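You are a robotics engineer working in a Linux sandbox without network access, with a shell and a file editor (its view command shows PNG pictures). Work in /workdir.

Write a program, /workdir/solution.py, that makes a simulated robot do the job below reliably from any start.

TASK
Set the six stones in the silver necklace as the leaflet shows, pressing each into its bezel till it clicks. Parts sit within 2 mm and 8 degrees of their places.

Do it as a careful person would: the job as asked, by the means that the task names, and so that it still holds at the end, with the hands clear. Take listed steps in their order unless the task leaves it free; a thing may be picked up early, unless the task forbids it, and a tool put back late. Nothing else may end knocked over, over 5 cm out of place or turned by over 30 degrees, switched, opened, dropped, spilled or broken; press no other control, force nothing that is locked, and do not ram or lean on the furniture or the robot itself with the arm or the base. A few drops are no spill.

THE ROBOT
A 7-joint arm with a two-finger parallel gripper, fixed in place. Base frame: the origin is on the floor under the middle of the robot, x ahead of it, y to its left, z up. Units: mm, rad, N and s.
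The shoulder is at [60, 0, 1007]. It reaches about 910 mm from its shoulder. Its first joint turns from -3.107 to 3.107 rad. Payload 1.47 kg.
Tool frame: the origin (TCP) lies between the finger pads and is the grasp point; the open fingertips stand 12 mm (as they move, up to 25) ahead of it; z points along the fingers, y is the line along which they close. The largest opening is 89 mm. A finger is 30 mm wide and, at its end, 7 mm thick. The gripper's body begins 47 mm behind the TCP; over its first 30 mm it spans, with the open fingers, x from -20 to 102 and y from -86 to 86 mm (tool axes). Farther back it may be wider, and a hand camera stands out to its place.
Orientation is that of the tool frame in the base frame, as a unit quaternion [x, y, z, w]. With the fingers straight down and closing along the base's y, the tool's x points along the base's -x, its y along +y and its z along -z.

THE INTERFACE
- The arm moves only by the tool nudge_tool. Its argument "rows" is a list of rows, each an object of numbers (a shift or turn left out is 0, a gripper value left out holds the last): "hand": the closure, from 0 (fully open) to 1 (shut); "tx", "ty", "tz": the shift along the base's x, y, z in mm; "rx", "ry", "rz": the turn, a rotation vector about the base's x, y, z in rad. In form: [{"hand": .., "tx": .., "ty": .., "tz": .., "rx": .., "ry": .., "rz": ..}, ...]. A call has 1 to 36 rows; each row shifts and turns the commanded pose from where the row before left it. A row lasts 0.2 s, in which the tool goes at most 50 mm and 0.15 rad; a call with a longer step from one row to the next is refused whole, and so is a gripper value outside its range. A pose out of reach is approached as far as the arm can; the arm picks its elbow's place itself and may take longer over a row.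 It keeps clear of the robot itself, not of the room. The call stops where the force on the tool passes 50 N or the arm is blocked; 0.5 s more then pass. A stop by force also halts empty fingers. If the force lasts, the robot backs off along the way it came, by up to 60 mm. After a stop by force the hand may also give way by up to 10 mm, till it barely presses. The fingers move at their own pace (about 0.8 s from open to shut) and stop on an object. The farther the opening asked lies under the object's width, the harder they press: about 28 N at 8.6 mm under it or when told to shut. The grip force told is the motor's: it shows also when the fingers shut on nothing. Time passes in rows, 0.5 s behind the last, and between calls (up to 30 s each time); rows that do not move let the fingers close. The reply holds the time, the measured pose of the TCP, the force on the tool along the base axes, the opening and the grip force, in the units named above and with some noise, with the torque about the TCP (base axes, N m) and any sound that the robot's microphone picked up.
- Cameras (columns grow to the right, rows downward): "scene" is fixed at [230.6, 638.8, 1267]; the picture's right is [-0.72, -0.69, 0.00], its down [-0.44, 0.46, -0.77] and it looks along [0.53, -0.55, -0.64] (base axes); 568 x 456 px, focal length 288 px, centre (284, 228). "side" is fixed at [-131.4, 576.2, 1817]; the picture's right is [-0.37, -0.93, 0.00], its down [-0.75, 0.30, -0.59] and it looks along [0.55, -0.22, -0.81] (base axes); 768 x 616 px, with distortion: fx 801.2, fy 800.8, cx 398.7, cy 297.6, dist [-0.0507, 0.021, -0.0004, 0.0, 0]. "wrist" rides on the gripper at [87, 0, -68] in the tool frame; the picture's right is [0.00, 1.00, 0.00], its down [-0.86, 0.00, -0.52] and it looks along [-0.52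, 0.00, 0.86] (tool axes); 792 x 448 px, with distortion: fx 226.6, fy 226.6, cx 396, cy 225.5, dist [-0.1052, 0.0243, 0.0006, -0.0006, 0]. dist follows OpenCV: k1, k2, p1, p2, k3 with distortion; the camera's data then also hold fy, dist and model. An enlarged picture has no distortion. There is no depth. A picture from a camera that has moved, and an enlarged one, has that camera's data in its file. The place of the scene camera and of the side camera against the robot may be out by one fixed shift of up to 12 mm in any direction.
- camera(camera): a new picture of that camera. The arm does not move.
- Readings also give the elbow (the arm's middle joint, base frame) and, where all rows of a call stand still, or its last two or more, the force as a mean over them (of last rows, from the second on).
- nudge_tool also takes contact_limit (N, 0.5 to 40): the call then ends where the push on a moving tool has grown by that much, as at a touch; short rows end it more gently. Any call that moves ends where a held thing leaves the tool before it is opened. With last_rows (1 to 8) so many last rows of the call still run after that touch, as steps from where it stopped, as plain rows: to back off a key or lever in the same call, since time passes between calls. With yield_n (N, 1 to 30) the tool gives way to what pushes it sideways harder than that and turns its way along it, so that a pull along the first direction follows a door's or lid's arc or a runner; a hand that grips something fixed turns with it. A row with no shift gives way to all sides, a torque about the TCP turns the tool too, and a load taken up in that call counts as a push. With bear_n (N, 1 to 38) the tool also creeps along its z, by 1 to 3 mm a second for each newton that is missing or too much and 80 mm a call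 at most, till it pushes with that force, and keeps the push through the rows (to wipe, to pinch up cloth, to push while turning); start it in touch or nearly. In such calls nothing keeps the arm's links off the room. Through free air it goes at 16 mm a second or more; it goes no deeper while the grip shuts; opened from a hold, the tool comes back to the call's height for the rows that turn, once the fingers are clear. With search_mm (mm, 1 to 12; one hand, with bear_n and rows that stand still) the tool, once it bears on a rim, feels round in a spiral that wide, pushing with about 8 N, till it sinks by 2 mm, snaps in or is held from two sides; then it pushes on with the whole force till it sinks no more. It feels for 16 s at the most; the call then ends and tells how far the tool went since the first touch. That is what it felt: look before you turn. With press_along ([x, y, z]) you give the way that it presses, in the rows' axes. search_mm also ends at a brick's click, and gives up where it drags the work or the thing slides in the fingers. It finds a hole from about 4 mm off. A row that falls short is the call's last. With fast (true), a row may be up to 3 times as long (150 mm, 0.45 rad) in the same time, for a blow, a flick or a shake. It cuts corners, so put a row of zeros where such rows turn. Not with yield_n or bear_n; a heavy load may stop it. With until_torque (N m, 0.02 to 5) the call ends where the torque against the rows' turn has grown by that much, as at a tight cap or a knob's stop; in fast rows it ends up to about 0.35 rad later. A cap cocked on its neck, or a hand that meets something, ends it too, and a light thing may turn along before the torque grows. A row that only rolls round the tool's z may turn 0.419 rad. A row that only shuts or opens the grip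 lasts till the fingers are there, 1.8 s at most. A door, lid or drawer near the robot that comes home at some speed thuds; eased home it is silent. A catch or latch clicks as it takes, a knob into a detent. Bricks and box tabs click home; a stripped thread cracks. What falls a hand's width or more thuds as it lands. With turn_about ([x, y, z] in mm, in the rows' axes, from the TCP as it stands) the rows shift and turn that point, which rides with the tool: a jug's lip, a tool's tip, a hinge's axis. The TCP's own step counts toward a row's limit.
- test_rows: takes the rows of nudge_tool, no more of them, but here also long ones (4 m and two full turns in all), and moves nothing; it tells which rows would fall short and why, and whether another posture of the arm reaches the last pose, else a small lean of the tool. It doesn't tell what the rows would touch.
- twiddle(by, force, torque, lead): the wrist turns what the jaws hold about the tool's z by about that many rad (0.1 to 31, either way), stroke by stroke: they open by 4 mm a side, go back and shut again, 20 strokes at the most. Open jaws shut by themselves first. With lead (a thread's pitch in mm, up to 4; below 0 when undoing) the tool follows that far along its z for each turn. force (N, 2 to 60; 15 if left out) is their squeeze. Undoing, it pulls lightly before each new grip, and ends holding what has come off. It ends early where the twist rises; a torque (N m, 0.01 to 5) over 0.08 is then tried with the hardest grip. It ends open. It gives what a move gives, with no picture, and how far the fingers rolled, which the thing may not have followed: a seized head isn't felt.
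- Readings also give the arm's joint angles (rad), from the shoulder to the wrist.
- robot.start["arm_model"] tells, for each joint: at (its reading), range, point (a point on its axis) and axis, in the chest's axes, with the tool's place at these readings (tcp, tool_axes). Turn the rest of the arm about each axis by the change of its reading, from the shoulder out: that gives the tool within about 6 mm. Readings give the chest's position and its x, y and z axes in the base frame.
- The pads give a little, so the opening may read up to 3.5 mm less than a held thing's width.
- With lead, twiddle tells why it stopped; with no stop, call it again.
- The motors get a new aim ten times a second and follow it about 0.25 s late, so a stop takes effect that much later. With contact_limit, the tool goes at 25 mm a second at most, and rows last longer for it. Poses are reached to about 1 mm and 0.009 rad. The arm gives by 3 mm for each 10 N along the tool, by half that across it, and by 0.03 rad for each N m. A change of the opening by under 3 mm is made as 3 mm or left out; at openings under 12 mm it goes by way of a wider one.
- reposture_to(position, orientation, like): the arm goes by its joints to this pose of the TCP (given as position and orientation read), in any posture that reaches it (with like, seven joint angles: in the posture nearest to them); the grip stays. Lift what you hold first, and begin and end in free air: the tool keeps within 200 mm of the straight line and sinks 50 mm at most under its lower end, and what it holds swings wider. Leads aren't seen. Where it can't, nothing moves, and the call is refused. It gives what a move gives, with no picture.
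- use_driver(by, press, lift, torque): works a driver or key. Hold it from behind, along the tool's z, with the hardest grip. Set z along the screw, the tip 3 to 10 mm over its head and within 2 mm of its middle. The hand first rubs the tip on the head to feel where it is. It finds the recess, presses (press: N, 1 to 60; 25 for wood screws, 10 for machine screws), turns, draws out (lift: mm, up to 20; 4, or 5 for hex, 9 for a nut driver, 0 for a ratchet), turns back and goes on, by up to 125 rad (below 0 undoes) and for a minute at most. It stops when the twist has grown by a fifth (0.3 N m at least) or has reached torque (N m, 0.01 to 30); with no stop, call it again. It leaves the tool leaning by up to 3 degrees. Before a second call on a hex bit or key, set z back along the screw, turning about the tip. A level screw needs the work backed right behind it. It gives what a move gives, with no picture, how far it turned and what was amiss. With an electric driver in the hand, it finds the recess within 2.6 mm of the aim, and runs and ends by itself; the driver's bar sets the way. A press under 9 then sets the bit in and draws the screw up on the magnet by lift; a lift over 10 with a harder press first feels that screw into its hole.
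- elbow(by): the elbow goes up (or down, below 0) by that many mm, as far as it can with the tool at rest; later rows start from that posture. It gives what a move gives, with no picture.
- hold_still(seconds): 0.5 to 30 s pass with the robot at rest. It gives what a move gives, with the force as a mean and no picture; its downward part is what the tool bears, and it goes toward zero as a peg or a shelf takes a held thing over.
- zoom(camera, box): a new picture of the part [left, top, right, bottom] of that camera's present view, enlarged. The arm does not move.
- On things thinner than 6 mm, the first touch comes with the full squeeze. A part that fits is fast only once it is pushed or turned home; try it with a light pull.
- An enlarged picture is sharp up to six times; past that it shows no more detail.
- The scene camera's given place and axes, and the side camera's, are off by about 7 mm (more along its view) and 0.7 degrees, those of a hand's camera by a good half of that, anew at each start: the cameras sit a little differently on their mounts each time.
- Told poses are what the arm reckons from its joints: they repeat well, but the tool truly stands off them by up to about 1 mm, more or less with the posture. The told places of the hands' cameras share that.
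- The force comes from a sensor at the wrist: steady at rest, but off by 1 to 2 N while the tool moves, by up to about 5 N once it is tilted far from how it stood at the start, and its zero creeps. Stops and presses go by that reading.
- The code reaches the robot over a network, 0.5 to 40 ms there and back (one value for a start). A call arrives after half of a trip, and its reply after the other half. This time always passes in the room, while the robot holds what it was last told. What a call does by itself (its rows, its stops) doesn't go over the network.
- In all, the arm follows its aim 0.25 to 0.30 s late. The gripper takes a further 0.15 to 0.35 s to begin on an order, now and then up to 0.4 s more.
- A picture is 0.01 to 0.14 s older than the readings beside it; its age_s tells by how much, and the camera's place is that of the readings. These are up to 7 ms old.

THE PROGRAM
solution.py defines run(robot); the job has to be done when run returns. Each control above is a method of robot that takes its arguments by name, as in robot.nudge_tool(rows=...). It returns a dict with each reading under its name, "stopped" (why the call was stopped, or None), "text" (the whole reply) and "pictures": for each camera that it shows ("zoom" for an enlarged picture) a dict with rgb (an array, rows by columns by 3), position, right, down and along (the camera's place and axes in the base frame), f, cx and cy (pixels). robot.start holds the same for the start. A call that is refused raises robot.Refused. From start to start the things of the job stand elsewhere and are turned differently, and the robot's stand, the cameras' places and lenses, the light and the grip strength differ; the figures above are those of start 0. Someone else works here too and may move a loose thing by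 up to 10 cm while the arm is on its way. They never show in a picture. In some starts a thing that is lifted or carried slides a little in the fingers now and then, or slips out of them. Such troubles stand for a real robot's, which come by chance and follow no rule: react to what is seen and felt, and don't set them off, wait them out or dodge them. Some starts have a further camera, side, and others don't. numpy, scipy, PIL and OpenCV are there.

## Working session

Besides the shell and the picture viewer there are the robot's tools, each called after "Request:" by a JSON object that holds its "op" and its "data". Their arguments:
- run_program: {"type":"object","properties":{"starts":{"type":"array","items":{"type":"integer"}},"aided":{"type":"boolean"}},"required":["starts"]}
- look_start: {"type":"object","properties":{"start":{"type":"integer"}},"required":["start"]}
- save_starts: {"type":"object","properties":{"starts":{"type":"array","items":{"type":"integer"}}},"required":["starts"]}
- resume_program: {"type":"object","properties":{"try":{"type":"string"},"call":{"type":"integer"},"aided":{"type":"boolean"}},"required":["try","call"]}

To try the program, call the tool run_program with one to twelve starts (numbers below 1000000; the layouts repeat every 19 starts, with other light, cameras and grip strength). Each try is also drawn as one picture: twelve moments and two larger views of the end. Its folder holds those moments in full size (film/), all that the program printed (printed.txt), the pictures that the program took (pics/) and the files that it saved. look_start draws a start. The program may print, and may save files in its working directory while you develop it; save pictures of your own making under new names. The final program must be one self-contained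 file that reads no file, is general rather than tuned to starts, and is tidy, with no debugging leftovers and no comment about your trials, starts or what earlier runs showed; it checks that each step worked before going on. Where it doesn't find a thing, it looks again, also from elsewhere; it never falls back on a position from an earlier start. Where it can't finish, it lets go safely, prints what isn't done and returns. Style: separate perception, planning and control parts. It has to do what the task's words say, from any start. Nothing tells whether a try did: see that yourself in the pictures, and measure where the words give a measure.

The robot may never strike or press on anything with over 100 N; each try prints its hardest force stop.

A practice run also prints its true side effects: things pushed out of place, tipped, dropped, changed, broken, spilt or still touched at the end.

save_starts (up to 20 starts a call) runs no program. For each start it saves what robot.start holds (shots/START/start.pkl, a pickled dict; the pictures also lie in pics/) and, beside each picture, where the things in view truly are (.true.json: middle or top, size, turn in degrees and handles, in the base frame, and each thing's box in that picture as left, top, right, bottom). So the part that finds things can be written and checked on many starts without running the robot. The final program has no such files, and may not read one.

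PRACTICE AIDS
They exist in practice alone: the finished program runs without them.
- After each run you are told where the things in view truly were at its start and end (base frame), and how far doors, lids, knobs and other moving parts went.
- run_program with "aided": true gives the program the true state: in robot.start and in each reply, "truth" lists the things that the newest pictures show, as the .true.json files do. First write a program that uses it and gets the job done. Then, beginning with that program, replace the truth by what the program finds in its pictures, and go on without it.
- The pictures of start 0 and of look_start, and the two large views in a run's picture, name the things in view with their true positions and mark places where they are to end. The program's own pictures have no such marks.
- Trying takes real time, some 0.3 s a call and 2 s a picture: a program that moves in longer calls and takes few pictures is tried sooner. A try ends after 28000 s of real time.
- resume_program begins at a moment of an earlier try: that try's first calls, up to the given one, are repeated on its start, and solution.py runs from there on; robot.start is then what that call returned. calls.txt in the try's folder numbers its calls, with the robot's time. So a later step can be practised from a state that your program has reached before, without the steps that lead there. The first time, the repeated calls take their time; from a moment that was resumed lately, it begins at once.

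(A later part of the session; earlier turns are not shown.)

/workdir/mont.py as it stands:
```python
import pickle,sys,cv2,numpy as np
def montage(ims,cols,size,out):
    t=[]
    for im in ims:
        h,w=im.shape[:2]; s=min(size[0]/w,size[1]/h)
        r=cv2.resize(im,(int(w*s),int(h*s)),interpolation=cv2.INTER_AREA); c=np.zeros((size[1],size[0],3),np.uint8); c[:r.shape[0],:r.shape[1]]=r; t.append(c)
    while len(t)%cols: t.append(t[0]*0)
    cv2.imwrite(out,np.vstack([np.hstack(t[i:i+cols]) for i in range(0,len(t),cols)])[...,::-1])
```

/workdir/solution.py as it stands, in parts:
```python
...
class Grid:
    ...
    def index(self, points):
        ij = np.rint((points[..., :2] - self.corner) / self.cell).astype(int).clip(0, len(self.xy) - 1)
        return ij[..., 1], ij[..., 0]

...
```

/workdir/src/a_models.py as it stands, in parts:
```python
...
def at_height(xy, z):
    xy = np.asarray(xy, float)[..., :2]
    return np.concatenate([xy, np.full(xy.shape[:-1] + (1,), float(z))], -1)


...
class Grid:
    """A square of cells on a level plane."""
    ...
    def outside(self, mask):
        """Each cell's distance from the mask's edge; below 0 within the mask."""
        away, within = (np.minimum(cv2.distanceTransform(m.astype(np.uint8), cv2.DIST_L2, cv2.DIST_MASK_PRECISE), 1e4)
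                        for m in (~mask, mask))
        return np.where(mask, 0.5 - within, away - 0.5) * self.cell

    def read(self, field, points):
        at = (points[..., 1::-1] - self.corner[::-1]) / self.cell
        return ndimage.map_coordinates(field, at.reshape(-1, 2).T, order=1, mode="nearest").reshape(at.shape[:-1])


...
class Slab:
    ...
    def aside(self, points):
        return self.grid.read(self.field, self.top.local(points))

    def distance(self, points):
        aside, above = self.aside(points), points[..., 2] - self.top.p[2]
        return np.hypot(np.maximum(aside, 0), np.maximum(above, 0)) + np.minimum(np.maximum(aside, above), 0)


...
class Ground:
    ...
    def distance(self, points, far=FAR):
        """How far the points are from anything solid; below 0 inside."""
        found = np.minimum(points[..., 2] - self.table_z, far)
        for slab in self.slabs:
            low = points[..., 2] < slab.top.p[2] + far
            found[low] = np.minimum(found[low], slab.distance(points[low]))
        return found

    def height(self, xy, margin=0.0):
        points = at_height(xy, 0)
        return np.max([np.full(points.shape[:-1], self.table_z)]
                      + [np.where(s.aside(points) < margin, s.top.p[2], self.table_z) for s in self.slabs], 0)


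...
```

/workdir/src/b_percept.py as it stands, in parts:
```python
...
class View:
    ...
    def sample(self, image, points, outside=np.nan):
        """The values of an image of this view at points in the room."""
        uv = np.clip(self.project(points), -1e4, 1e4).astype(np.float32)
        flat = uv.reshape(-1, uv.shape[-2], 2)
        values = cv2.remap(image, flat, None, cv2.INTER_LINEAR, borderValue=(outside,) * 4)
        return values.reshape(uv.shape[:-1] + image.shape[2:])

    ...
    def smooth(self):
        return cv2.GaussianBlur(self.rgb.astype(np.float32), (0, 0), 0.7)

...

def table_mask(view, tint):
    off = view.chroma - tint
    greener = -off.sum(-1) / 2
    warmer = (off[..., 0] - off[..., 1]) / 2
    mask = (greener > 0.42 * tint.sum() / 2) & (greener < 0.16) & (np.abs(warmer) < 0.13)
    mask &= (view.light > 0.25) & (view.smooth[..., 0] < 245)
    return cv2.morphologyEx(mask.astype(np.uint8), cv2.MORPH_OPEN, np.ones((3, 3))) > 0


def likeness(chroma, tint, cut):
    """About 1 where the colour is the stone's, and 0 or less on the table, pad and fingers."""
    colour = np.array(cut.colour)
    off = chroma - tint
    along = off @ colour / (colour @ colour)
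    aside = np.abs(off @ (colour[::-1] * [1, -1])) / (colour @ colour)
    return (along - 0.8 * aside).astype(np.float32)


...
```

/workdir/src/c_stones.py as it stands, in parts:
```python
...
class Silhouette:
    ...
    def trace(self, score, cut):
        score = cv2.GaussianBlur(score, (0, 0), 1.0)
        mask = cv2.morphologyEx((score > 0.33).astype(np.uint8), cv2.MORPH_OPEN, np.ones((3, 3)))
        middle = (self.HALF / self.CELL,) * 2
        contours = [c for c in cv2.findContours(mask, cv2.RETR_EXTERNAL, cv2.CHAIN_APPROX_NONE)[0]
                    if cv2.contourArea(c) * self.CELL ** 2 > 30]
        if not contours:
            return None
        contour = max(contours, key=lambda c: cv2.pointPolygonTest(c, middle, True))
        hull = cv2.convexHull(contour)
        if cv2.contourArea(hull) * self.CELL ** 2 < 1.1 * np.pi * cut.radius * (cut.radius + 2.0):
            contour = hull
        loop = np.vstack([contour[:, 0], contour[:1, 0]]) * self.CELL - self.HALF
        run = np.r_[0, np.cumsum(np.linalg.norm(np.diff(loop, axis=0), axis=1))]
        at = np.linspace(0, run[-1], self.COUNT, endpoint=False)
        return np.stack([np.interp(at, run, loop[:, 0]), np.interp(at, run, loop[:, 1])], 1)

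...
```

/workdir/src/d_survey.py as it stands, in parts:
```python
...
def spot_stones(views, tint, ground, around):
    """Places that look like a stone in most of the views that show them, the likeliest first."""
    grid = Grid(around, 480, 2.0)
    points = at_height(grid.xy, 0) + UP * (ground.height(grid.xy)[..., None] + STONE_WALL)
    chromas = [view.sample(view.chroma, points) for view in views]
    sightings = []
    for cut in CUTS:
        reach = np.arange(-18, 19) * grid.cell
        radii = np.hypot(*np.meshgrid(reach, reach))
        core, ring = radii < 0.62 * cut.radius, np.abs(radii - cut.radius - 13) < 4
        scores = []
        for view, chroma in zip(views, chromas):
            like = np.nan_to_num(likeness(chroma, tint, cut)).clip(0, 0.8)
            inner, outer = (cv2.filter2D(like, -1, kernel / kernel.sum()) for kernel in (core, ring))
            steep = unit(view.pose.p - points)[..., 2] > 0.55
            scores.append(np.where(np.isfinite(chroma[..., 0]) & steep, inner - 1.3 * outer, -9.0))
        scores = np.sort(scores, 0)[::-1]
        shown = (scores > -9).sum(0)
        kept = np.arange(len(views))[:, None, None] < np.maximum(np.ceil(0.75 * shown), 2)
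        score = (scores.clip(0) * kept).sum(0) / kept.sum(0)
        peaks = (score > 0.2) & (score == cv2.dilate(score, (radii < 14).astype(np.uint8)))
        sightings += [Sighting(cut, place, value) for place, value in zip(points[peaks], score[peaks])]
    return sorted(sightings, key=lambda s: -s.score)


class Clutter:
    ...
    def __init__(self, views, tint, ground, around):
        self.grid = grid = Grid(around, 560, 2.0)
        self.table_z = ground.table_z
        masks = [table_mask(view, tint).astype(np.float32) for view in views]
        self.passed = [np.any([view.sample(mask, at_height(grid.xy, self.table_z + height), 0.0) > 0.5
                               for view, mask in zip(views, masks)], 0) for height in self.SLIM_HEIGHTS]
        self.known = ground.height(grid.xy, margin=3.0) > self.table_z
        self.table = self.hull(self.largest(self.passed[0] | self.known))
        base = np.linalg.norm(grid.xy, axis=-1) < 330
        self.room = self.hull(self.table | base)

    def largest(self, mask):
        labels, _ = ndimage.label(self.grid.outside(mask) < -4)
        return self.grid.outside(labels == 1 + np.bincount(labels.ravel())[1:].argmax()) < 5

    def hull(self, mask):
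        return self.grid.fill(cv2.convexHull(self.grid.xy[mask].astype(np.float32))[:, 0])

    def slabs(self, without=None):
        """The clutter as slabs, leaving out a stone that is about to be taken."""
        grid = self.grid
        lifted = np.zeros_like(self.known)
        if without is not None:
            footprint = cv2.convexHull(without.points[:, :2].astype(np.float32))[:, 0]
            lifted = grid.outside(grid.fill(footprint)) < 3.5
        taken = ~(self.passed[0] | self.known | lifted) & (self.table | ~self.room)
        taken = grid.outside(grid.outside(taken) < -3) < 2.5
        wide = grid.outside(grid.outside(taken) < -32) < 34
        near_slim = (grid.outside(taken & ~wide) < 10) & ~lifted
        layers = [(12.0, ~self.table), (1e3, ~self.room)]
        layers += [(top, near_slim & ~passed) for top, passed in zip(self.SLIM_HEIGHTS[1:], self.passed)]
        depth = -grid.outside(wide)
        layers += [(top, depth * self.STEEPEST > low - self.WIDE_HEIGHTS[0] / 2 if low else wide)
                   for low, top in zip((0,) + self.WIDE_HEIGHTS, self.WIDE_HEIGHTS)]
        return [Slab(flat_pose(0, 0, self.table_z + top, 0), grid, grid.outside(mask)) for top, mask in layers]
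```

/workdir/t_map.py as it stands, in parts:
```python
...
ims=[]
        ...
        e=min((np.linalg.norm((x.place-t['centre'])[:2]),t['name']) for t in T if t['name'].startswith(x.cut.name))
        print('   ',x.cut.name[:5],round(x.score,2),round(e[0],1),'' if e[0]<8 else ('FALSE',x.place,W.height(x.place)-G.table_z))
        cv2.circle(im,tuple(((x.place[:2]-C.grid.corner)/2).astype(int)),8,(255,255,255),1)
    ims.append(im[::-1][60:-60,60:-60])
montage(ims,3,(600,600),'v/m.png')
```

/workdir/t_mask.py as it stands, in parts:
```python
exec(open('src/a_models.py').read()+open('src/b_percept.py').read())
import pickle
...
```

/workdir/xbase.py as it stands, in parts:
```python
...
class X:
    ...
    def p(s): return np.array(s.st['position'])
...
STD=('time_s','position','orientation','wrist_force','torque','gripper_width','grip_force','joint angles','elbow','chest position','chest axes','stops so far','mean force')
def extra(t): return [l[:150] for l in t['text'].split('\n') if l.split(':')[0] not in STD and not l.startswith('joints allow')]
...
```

View /workdir/v/m.png

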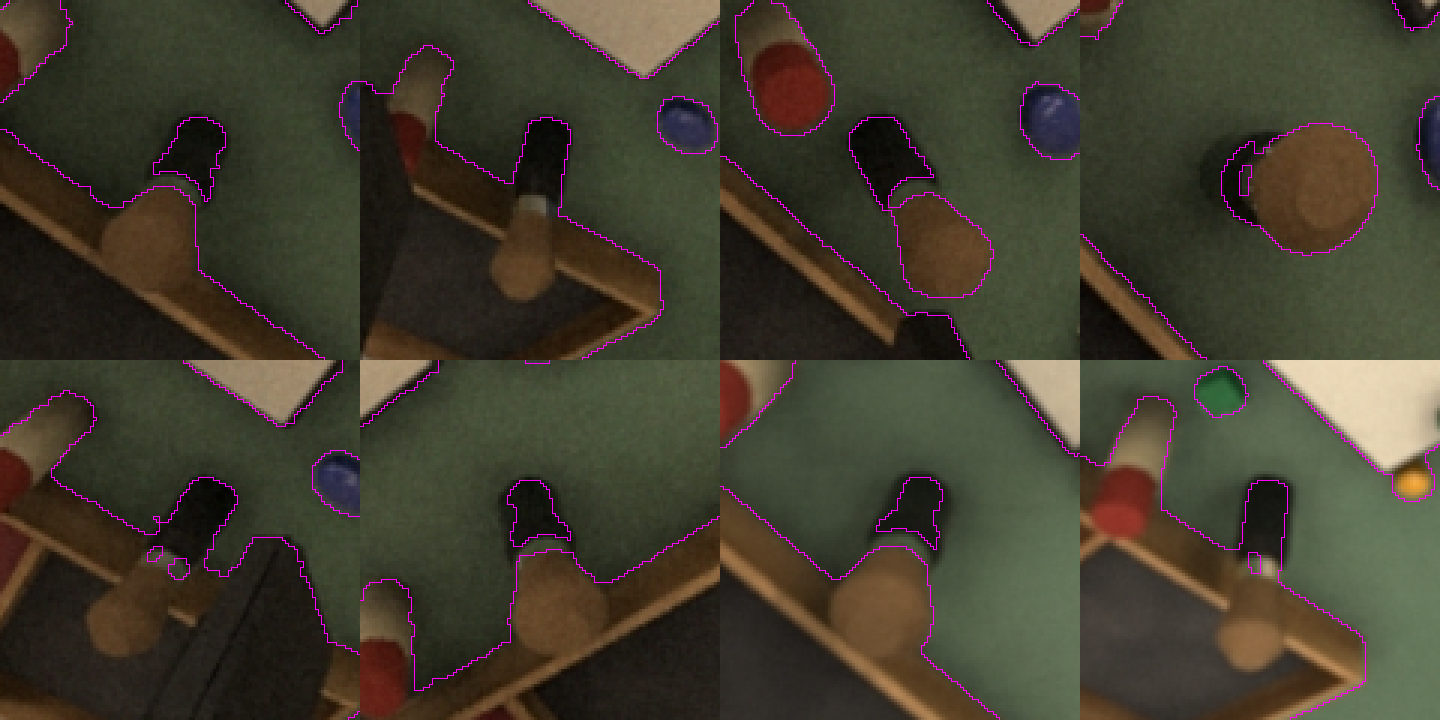

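```bash
cd /workdir; python3 - <<'E'
b=open('src/b_percept.py').read()
old=b[b.index("    mask &= (view.light > 0.25)"):b.index("def likeness")]
b=b.replace(old,'''    around = cv2.morphologyEx(view.light, cv2.MORPH_CLOSE, disc(14))
    mask &= (view.light > 0.25) & (view.smooth[..., 0] < 245) & (view.light > 0.62 * np.minimum(around, 1.2))
    return cv2.morphologyEx(mask.astype(np.uint8), cv2.MORPH_OPEN, disc(3)) > 0


''')
b=b.replace('''def table_mask(view, tint):
''','''def disc(radius):
    return cv2.getStructuringElement(cv2.MORPH_ELLIPSE, (2 * radius + 1,) * 2)


def table_mask(view, tint):
    """The pixels that show the table top; dark things that mirror its green are left out."""
''')
open('src/b_percept.py','w').write(b)
d=open('src/d_survey.py').read()
d=d.replace('''        self.passed = [np.any([view.sample(mask, at_height(grid.xy, self.table_z + height), 0.0) > 0.5
                               for view, mask in zip(views, masks)], 0) for height in self.SLIM_HEIGHTS]
        self.known = ground.height(grid.xy, margin=3.0) > self.table_z
        self.table = self.hull(self.largest(self.passed[0] | self.known))
''','''        self.passed = [np.any([view.sample(mask, at_height(grid.xy, self.table_z + height), 0.0) > 0.8
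                               for view, mask in zip(views, masks)], 0) for height in self.SLIM_HEIGHTS]
        self.known = ground.height(grid.xy, margin=4.0) > self.table_z
        self.floor = self.largest(self.passed[0] | self.known)
        self.table = self.hull(self.floor)
''')
d=d.replace('''        labels, _ = ndimage.label(self.grid.outside(mask) < -4)
        return self.grid.outside(labels == 1 + np.bincount(labels.ravel())[1:].argmax()) < 5
''','''        labels, _ = ndimage.label(self.grid.outside(mask) < -4)
        return mask & (self.grid.outside(labels == 1 + np.bincount(labels.ravel())[1:].argmax()) < 12)
''')
d=d.replace('''        taken = ~(self.passed[0] | self.known | lifted) & (self.table | ~self.room)
        taken = grid.outside(grid.outside(taken) < -3) < 2.5
        wide = grid.outside(grid.outside(taken) < -32) < 34
        near_slim = (grid.outside(taken & ~wide) < 10) & ~lifted
''','''        taken = ~(self.floor | lifted) & (self.table | ~self.room)
        taken = grid.outside(grid.outside(taken) < -2.5) < 2.5
        wide = taken & (grid.outside(grid.outside(taken) < -32) < 48)
        near_slim = (grid.outside(taken & ~wide) < 10) & ~lifted
''')
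d=d.replace('''    grid = Grid(around, 480, 2.0)
''','''    grid = Grid(around, 440, 2.0)
''').replace("(score > 0.2)","(score > 0.33)")
open('src/d_survey.py','w').write(d)
t=open('t_map.py').read()
t=t.replace("""        print('   ',x.cut.name[:5],round(x.score,2),round(e[0],1),'' if e[0]<8 else ('FALSE',x.place,W.height(x.place)-G.table_z))
""","")
t=t.replace("    ims.append(","""    TT=sum([l['truth'] for l in L if l.get('truth')],[]); 
    for n,r,h in (('polish',16,55),('rouge',11,64),('dusting',13.5,75)):
        c=[t['centre'] for t in TT if t['name'].startswith(n)][0]; a=np.linspace(0,6.28,24); d=W.distance(at_height(np.array(c[:2])+r*np.c_[np.cos(a),np.sin(a)],G.table_z+h)); print('  ',n,d.min().round(1),d.max().round(1),end='')
    print()
    ims.append(""")
open('t_map.py','w').write(t)
E
python3 t_map.py
```

```text
1 [0.7 1.3 3.3 0.1]
   polish -2.9 -0.1   rouge -3.4 -0.0   dusting -5.0 1.0
4 [0.6 1.4 3.2 0.1]
   polish -3.5 0.2   rouge -3.0 1.2   dusting -6.7 1.6
6 [0.6 1.1 2.7 0.1]
   polish -6.3 -0.5   rouge -3.5 0.5   dusting -4.1 1.1
7 [0.7 1.3 2.8 0.2]
   polish -5.4 0.2   rouge -4.0 0.4   dusting -3.0 2.9
12 [0.9 1.3 2.9 0.2]
   polish -8.6 -0.9   rouge -3.3 0.2   dusting -6.8 0.1
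17 [0.8 1.3 2.8 0.1]
   polish -3.9 0.5   rouge -3.0 0.8   dusting -3.6 0.7
```

View /workdir/v/m.png

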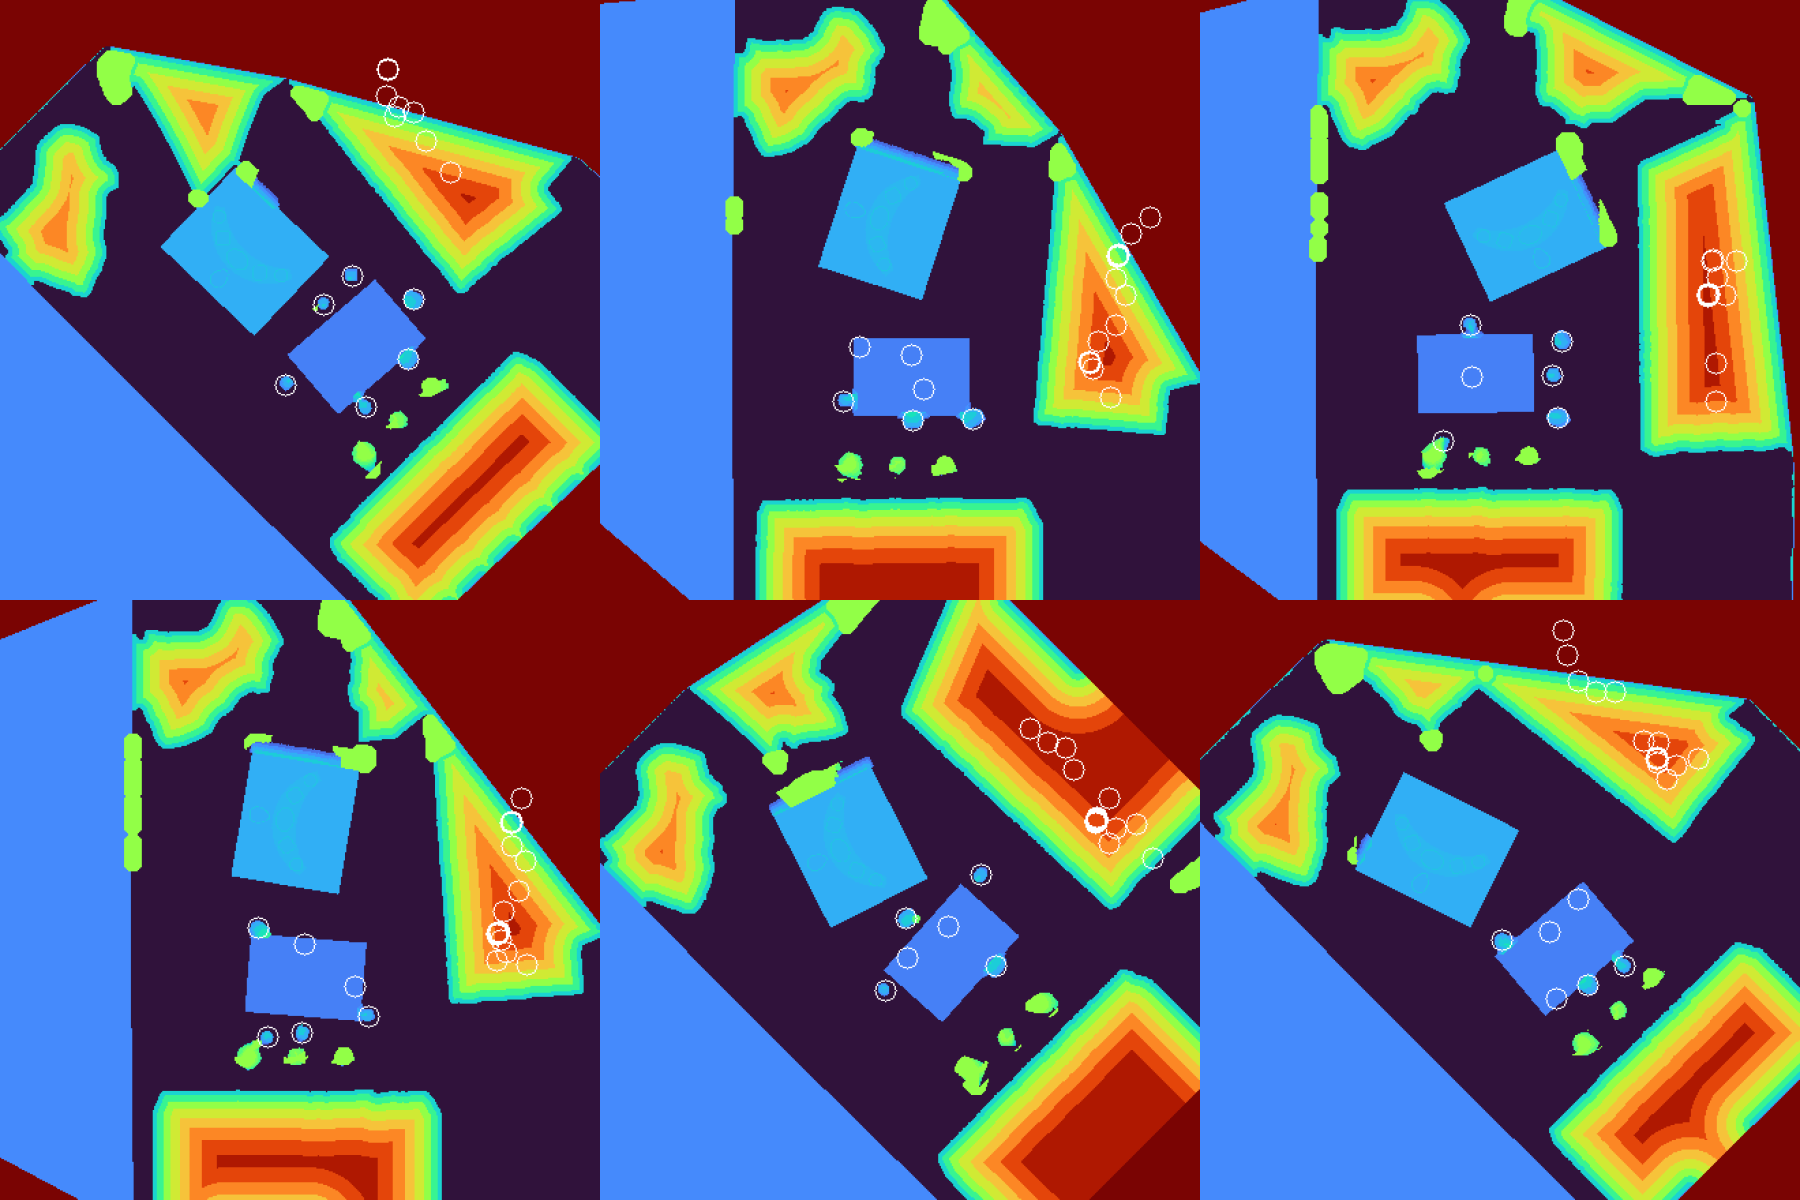

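```bash
cd /workdir; python3 - <<'E'
d=open('src/d_survey.py').read()
d=d.replace('''        self.known = ground.height(grid.xy, margin=4.0) > self.table_z
        self.floor = self.largest(self.passed[0] | self.known)
        self.table = self.hull(self.floor)
        base = np.linalg.norm(grid.xy, axis=-1) < 330
        self.room = self.hull(self.table | base)
''','''        self.known = ground.height(grid.xy) > self.table_z
        shaded = [slab.aside(at_height(grid.xy, 0)) < 0.7 * (slab.top.p[2] - self.table_z) for slab in ground.slabs]
        self.floor = self.largest(np.any(shaded + self.passed[:1], 0))
        self.table = self.hull(self.floor)
        gap = self.hull(self.table | (np.linalg.norm(grid.xy, axis=-1) < 330)) & ~self.table
        self.gap = grid.outside(grid.outside(gap) < -10) < 22
        self.wide = ~(self.floor | self.gap) & (grid.outside(grid.outside(~(self.floor | self.gap)) < -32) < 48)
''')
d=d.replace('''        taken = ~(self.floor | lifted) & (self.table | ~self.room)
        taken = grid.outside(grid.outside(taken) < -2.5) < 2.5
        wide = taken & (grid.outside(grid.outside(taken) < -32) < 48)
        near_slim = (grid.outside(taken & ~wide) < 10) & ~lifted
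        layers = [(12.0, ~self.table), (1e3, ~self.room)]
''','''        slim = ~(self.floor | self.gap | self.wide | lifted)
        near_slim = (grid.outside(grid.outside(slim) < -2.5) < 13) & ~(lifted | self.known)
        layers = [(12.0, ~self.table), (1e3, ~(self.table | self.gap))]
''')
d=d.replace('''        depth = -grid.outside(wide)
''','''        depth = -grid.outside(self.wide)
''').replace("if low else wide)","if low else self.wide)")
open('src/d_survey.py','w').write(d)
import pickle,numpy as np
for r in ('008_start4','008_start7','008_start12'):
    L=pickle.load(open(f'runs/{r}/log.pkl','rb'))
    for l in L[:7]+L[12::8]: print(r,l['tag'],np.round(l['tp']),np.round(l['j'],1))
E
python3 t_map.py | grep -v '\['
```

```text
008_start4 first [ 372.  -81. 1020.] [-1.1 -0.7  0.6  2.4  0.4  1.4 -0.4]
008_start4 block [413.  30. 876.] [-1.  -0.5  1.1  2.6  0.6  0.9 -0.2]
008_start4 block [505.  44. 876.] [-1.6 -0.8  1.5  2.2  0.9  1.2  1.7]
008_start4 block [463.  65. 901.] [-1.5 -0.5  1.4  2.3  0.8  1.2  0.8]
008_start4 block [468.   5. 856.] [-1.  -0.2  1.   2.6  0.6  0.6 -1.4]
008_start4 block [490. -20. 876.] [-1.   0.   1.   2.3  0.   0.8 -1.9]
008_start4 wide [ 553. -297.  905.] [-1.2  0.5  0.8  1.7 -0.4  1.1 -2.5]
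008_start4 stone0 [ 654. -342.  857.] [-0.8  1.   0.6  1.  -0.5  1.3 -2.5]
008_start4 stone2 [ 565. -246.  857.] [-1.1  0.6  0.8  1.8 -0.5  1.  -2.4]
008_start4 stone4 [ 580. -298.  857.] [-0.9  0.6  0.5  1.6 -0.3  1.  -2.5]
008_start7 first [ 380.  -15. 1020.] [-0.8 -0.7  0.6  2.4  0.4  1.4 -0.4]
008_start7 block [421. 108. 877.] [-0.9 -0.4  1.2  2.5  0.5  0.9 -0.1]
008_start7 block [510. 136. 875.] [-1.5 -0.8  1.6  2.1  0.9  1.2  1.8]
008_start7 block [465. 150. 901.] [-1.4 -0.4  1.5  2.2  0.7  1.2  0.8]
008_start7 block [480.  91. 856.] [-0.9 -0.1  1.1  2.5  0.5  0.6 -1.3]
008_start7 block [506.  72. 876.] [-1.   0.1  1.1  2.2 -0.2  0.8 -1.8]
008_start7 wide [ 574. -202.  902.] [-1.1  0.5  0.9  1.8 -0.4  1.1 -2.5]
008_start7 stone0 [ 570. -134.  856.] [-1.1  0.5  0.9  1.9 -0.5  0.9 -2.3]
008_start7 stone2 [ 640. -196.  857.] [-0.7  0.6  0.4  1.6 -0.3  1.  -2.5]
008_start7 stone4 [ 563. -265.  857.] [ 1.9 -0.7 -2.2  1.7 -0.6  1.1 -2.5]
008_start12 first [ 280.  257. 1020.] [-0.  -0.7  0.7  2.3  0.4  1.4 -0.3]
008_start12 block [310. 412. 876.] [-0.1  0.4  1.2  2.1 -0.4  0.9  0.6]
008_start12 block [350. 493. 876.] [ 0.5  0.5  0.6  1.7 -0.3  1.   2.6]
008_start12 block [310. 472. 901.] [ 0.2  0.5  1.   1.8 -0.2  1.1  1.5]
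008_start12 block [363. 442. 856.] [-0.3  0.8  1.3  2.1 -0.8  0.8 -0.4]
008_start12 block [394. 446. 876.] [-0.1  0.9  1.3  1.7 -0.9  1.3 -1.3]
008_start12 wide [574. 324. 902.] [-0.3  1.   1.3  1.5 -1.   1.4 -2.1]
008_start12 stone0 [660. 284. 856.] [-0.2  1.2  1.2  1.1 -1.1  1.5 -2.3]
008_start12 stone2 [637. 417. 857.] [ 0.4  1.3  1.2  0.5 -1.1  1.6 -2.3]
008_start12 stone4 [528. 298. 857.] [-0.4  1.   1.4  1.8 -1.   1.3 -2. ]
   polish -2.9 -0.1   rouge -3.4 -0.0   dusting -5.0 1.0
   polish -3.5 0.2   rouge -3.0 1.2   dusting -6.7 1.6
   polish -6.3 -0.5   rouge -3.5 0.5   dusting -4.1 1.1
   polish -5.4 0.2   rouge -4.0 0.4   dusting -3.0 2.9
   polish -8.6 -0.9   rouge -3.3 0.2   dusting -6.8 0.1
   polish -3.9 0.5   rouge -3.0 0.8   dusting -3.6 0.7
```

```bash
cd /workdir; cat > e9.py <<'E'
def run(robot):
    x=X(robot); rad=x.rad=0
    def ex(r): return {k:v for k,v in r.items() if k not in STD+('pictures','truth','text')}, extra(r)
    for rows in ([dict(tx=50)],[dict(tx=50),dict(tx=500),dict(tx=-400)],[dict(rz=1.5)],[dict(rz=-1.5)],[dict(rz=-2.5),dict(tz=-100)],[dict(tz=-500)]):
        r=robot.test_rows(rows=rows); print(rows,{k:v for k,v in r.items() if k not in('pictures','truth','text')},repr(r['text']))
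    print(x.st['joint angles'],x.st['elbow'])
    x.st=robot.elbow(by=300); print('elbow',x.st['position'],x.st['joint angles'],x.st['elbow'],ex(x.st))
    x.st=robot.elbow(by=300); print('elbow',x.st['position'],x.st['joint angles'],x.st['elbow'],ex(x.st))
    x.st=robot.nudge_tool(rows=[dict(rz=-0.14)]*12); print(x.st['orientation'],x.st['joint angles'],ex(x.st))
    x.st=robot.nudge_tool(rows=[dict(rz=0.14)]*30); print(x.st['orientation'],x.st['joint angles'],ex(x.st))
    x.st=robot.nudge_tool(rows=[{}]); print(x.st['orientation'],x.st['joint angles'],ex(x.st))
    print(' '*2500)
E
cat src/*.py xbase.py e9.py > solution.py; df -h /workdir | tail -1; nproc; ls runs/012_start15/pics | head -5
```

```text
/dev/vda        252G  2.1G   80G   3% /
2
000_scene.json
000_scene.png
000_side.json
000_side.png
000_wrist.json
```

Request:
{"op": "run_program", "data": {"starts": [7], "aided": true}}

```text
start 7: the program ran to its end; ended at 13 s after 11 calls; force stops 0; side effects: none; picture: runs/013_start7/film.png
truly, at the start (base frame, mm): setting block middle [489.0, 105.0, 744.0], turned -100.0 degrees; blue oval stone middle [505.0, -75.0, 746.0], turned 3.0 degrees; red teardrop stone middle [437.0, -54.0, 741.0], turned -122.0 degrees; green square stone middle [575.0, -138.0, 746.0], turned -136.0 degrees; yellow round stone middle [447.0, -212.0, 738.0], turned 111.0 degrees; green square stone middle [499.0, -206.0, 736.0], turned -61.0 degrees; yellow round stone middle [595.0, -181.0, 736.0], turned 26.0 degrees; stone pad middle [503.0, -125.0, 735.0], turned -94.0 degrees; polish bottle middle [420.0, -241.0, 769.0], turned -90.0 degrees; rouge stick middle [490.0, -241.0, 762.0], turned -90.0 degrees; dusting brush middle [560.0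, -241.0, 773.0], turned -90.0 degrees; necklace leaflet middle [792.0, 52.0, 863.0], turned -86.0 degrees
truly, at the end (base frame, mm): setting block middle [489.0, 105.0, 744.0], turned -100.0 degrees; blue oval stone middle [505.0, -75.0, 746.0], turned 3.0 degrees; red teardrop stone middle [437.0, -54.0, 741.0], turned -122.0 degrees; green square stone middle [575.0, -138.0, 746.0], turned -136.0 degrees; yellow round stone middle [447.0, -212.0, 738.0], turned 111.0 degrees; green square stone middle [499.0, -206.0, 736.0], turned -61.0 degrees; yellow round stone middle [595.0, -181.0, 736.0], turned 26.0 degrees; stone pad middle [503.0, -125.0, 735.0], turned -94.0 degrees; polish bottle middle [420.0, -241.0, 769.0], turned -90.0 degrees; rouge stick middle [490.0, -241.0, 762.0], turned -90.0 degrees; dusting brush middle [560.0, -241.0, 773.0], turned -90.0 degrees; necklace leaflet middle [792.0, 52.0, 863.0], turned -86.0 degrees
```

```bash
cd /workdir; cut -c1-1100 $(ls -d runs/013*)/printed.txt | head -14
```

```text
[{'tx': 50}] {'stopped': None, 'every row is in reach': ''} 'every row is in reach'
[{'tx': 50}, {'tx': 500}, {'tx': -400}] {'stopped': None, 'would fall short': 'row 2, 3 (row 2: the arm is stretched; short by 277.0 mm and 0.0 rad; another posture of the arm reaches the last pose)'} 'would fall short: row 2, 3 (row 2: the arm is stretched; short by 277.0 mm and 0.0 rad; another posture of the arm reaches the last pose)'
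[{'rz': 1.5}] {'stopped': None, 'would fall short': "row 1 (row 1: the arm would meet the robot's body; short by 0.0 mm and 0.384 rad; another posture of the arm reaches the last pose)"} "would fall short: row 1 (row 1: the arm would meet the robot's body; short by 0.0 mm and 0.384 rad; another posture of the arm reaches the last pose)"
[{'rz': -1.5}] {'stopped': None, 'every row is in reach': ''} 'every row is in reach'
[{'rz': -2.5}, {'tz': -100}] {'stopped': None, 'every row is in reach': ''} 'every row is in reach'
[{'tz': -500}] {'stopped': None, 'every row is in reach': ''} 'every row is in reach'
[1.37, -0.805, -0.981, 2.089, -0.642, 1.576, -2.581] [65.0, -196.0, 1231.0]
elbow [442.8, -11.5, 1048.3] [0.572, -0.379, -0.504, 2.133, -0.185, 1.349, -3.005] [17.9, -57.0, 1295.8] ({'stopped': None, 'out of reach, approached as far as the arm can': 'row 1'}, ['out of reach, approached as far as the arm can: row 1'])
elbow [442.8, -11.7, 1048.7] [0.574, -0.38, -0.506, 2.133, -0.185, 1.351, -3.004] [17.9, -57.0, 1295.8] ({'stopped': None, 'out of reach, approached as far as the arm can': 'row 1'}, ['out of reach, approached as far as the arm can: row 1'])
[0.743, 0.669, -0.001, 0.0] [0.297, -0.34, -0.278, 2.136, -0.096, 1.335, -1.408] ({'stopped': None, "joints allow a turn about the tool's z of": [4.712, -1.745]}, [])
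[-0.531, 0.847, 0.0, 0.0] [2.429, -1.831, -0.436, 1.95, -1.363, 2.712, -3.056] ({'stopped': None, 'out of reach, approached as far as the arm can': "row 21 (row 21: the arm would meet the robot's body; short by 0.0 mm and 0.14 rad)", "joints allow a turn about the tool's z of": [6.283, 0.0]}, ["out of reach, approached as far as the arm can: row 21 (row 21: the arm would meet the robot's body; short by 0.0 mm and 0.14 rad)"])
[-0.531, 0.847, 0.001, 0.0] [2.431, -1.829, -0.438, 1.948, -1.365, 2.71, -3.056] ({'stopped': None, "joints allow a turn about the tool's z of": [6.283, 0.0]}, [])
                                                                                                                                                                                                                                                                                                                                                                                                                                                                                                                                                                                                                                                                                                                                                                                                                                                                                                                                                                                                                                                                                                                                            
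```

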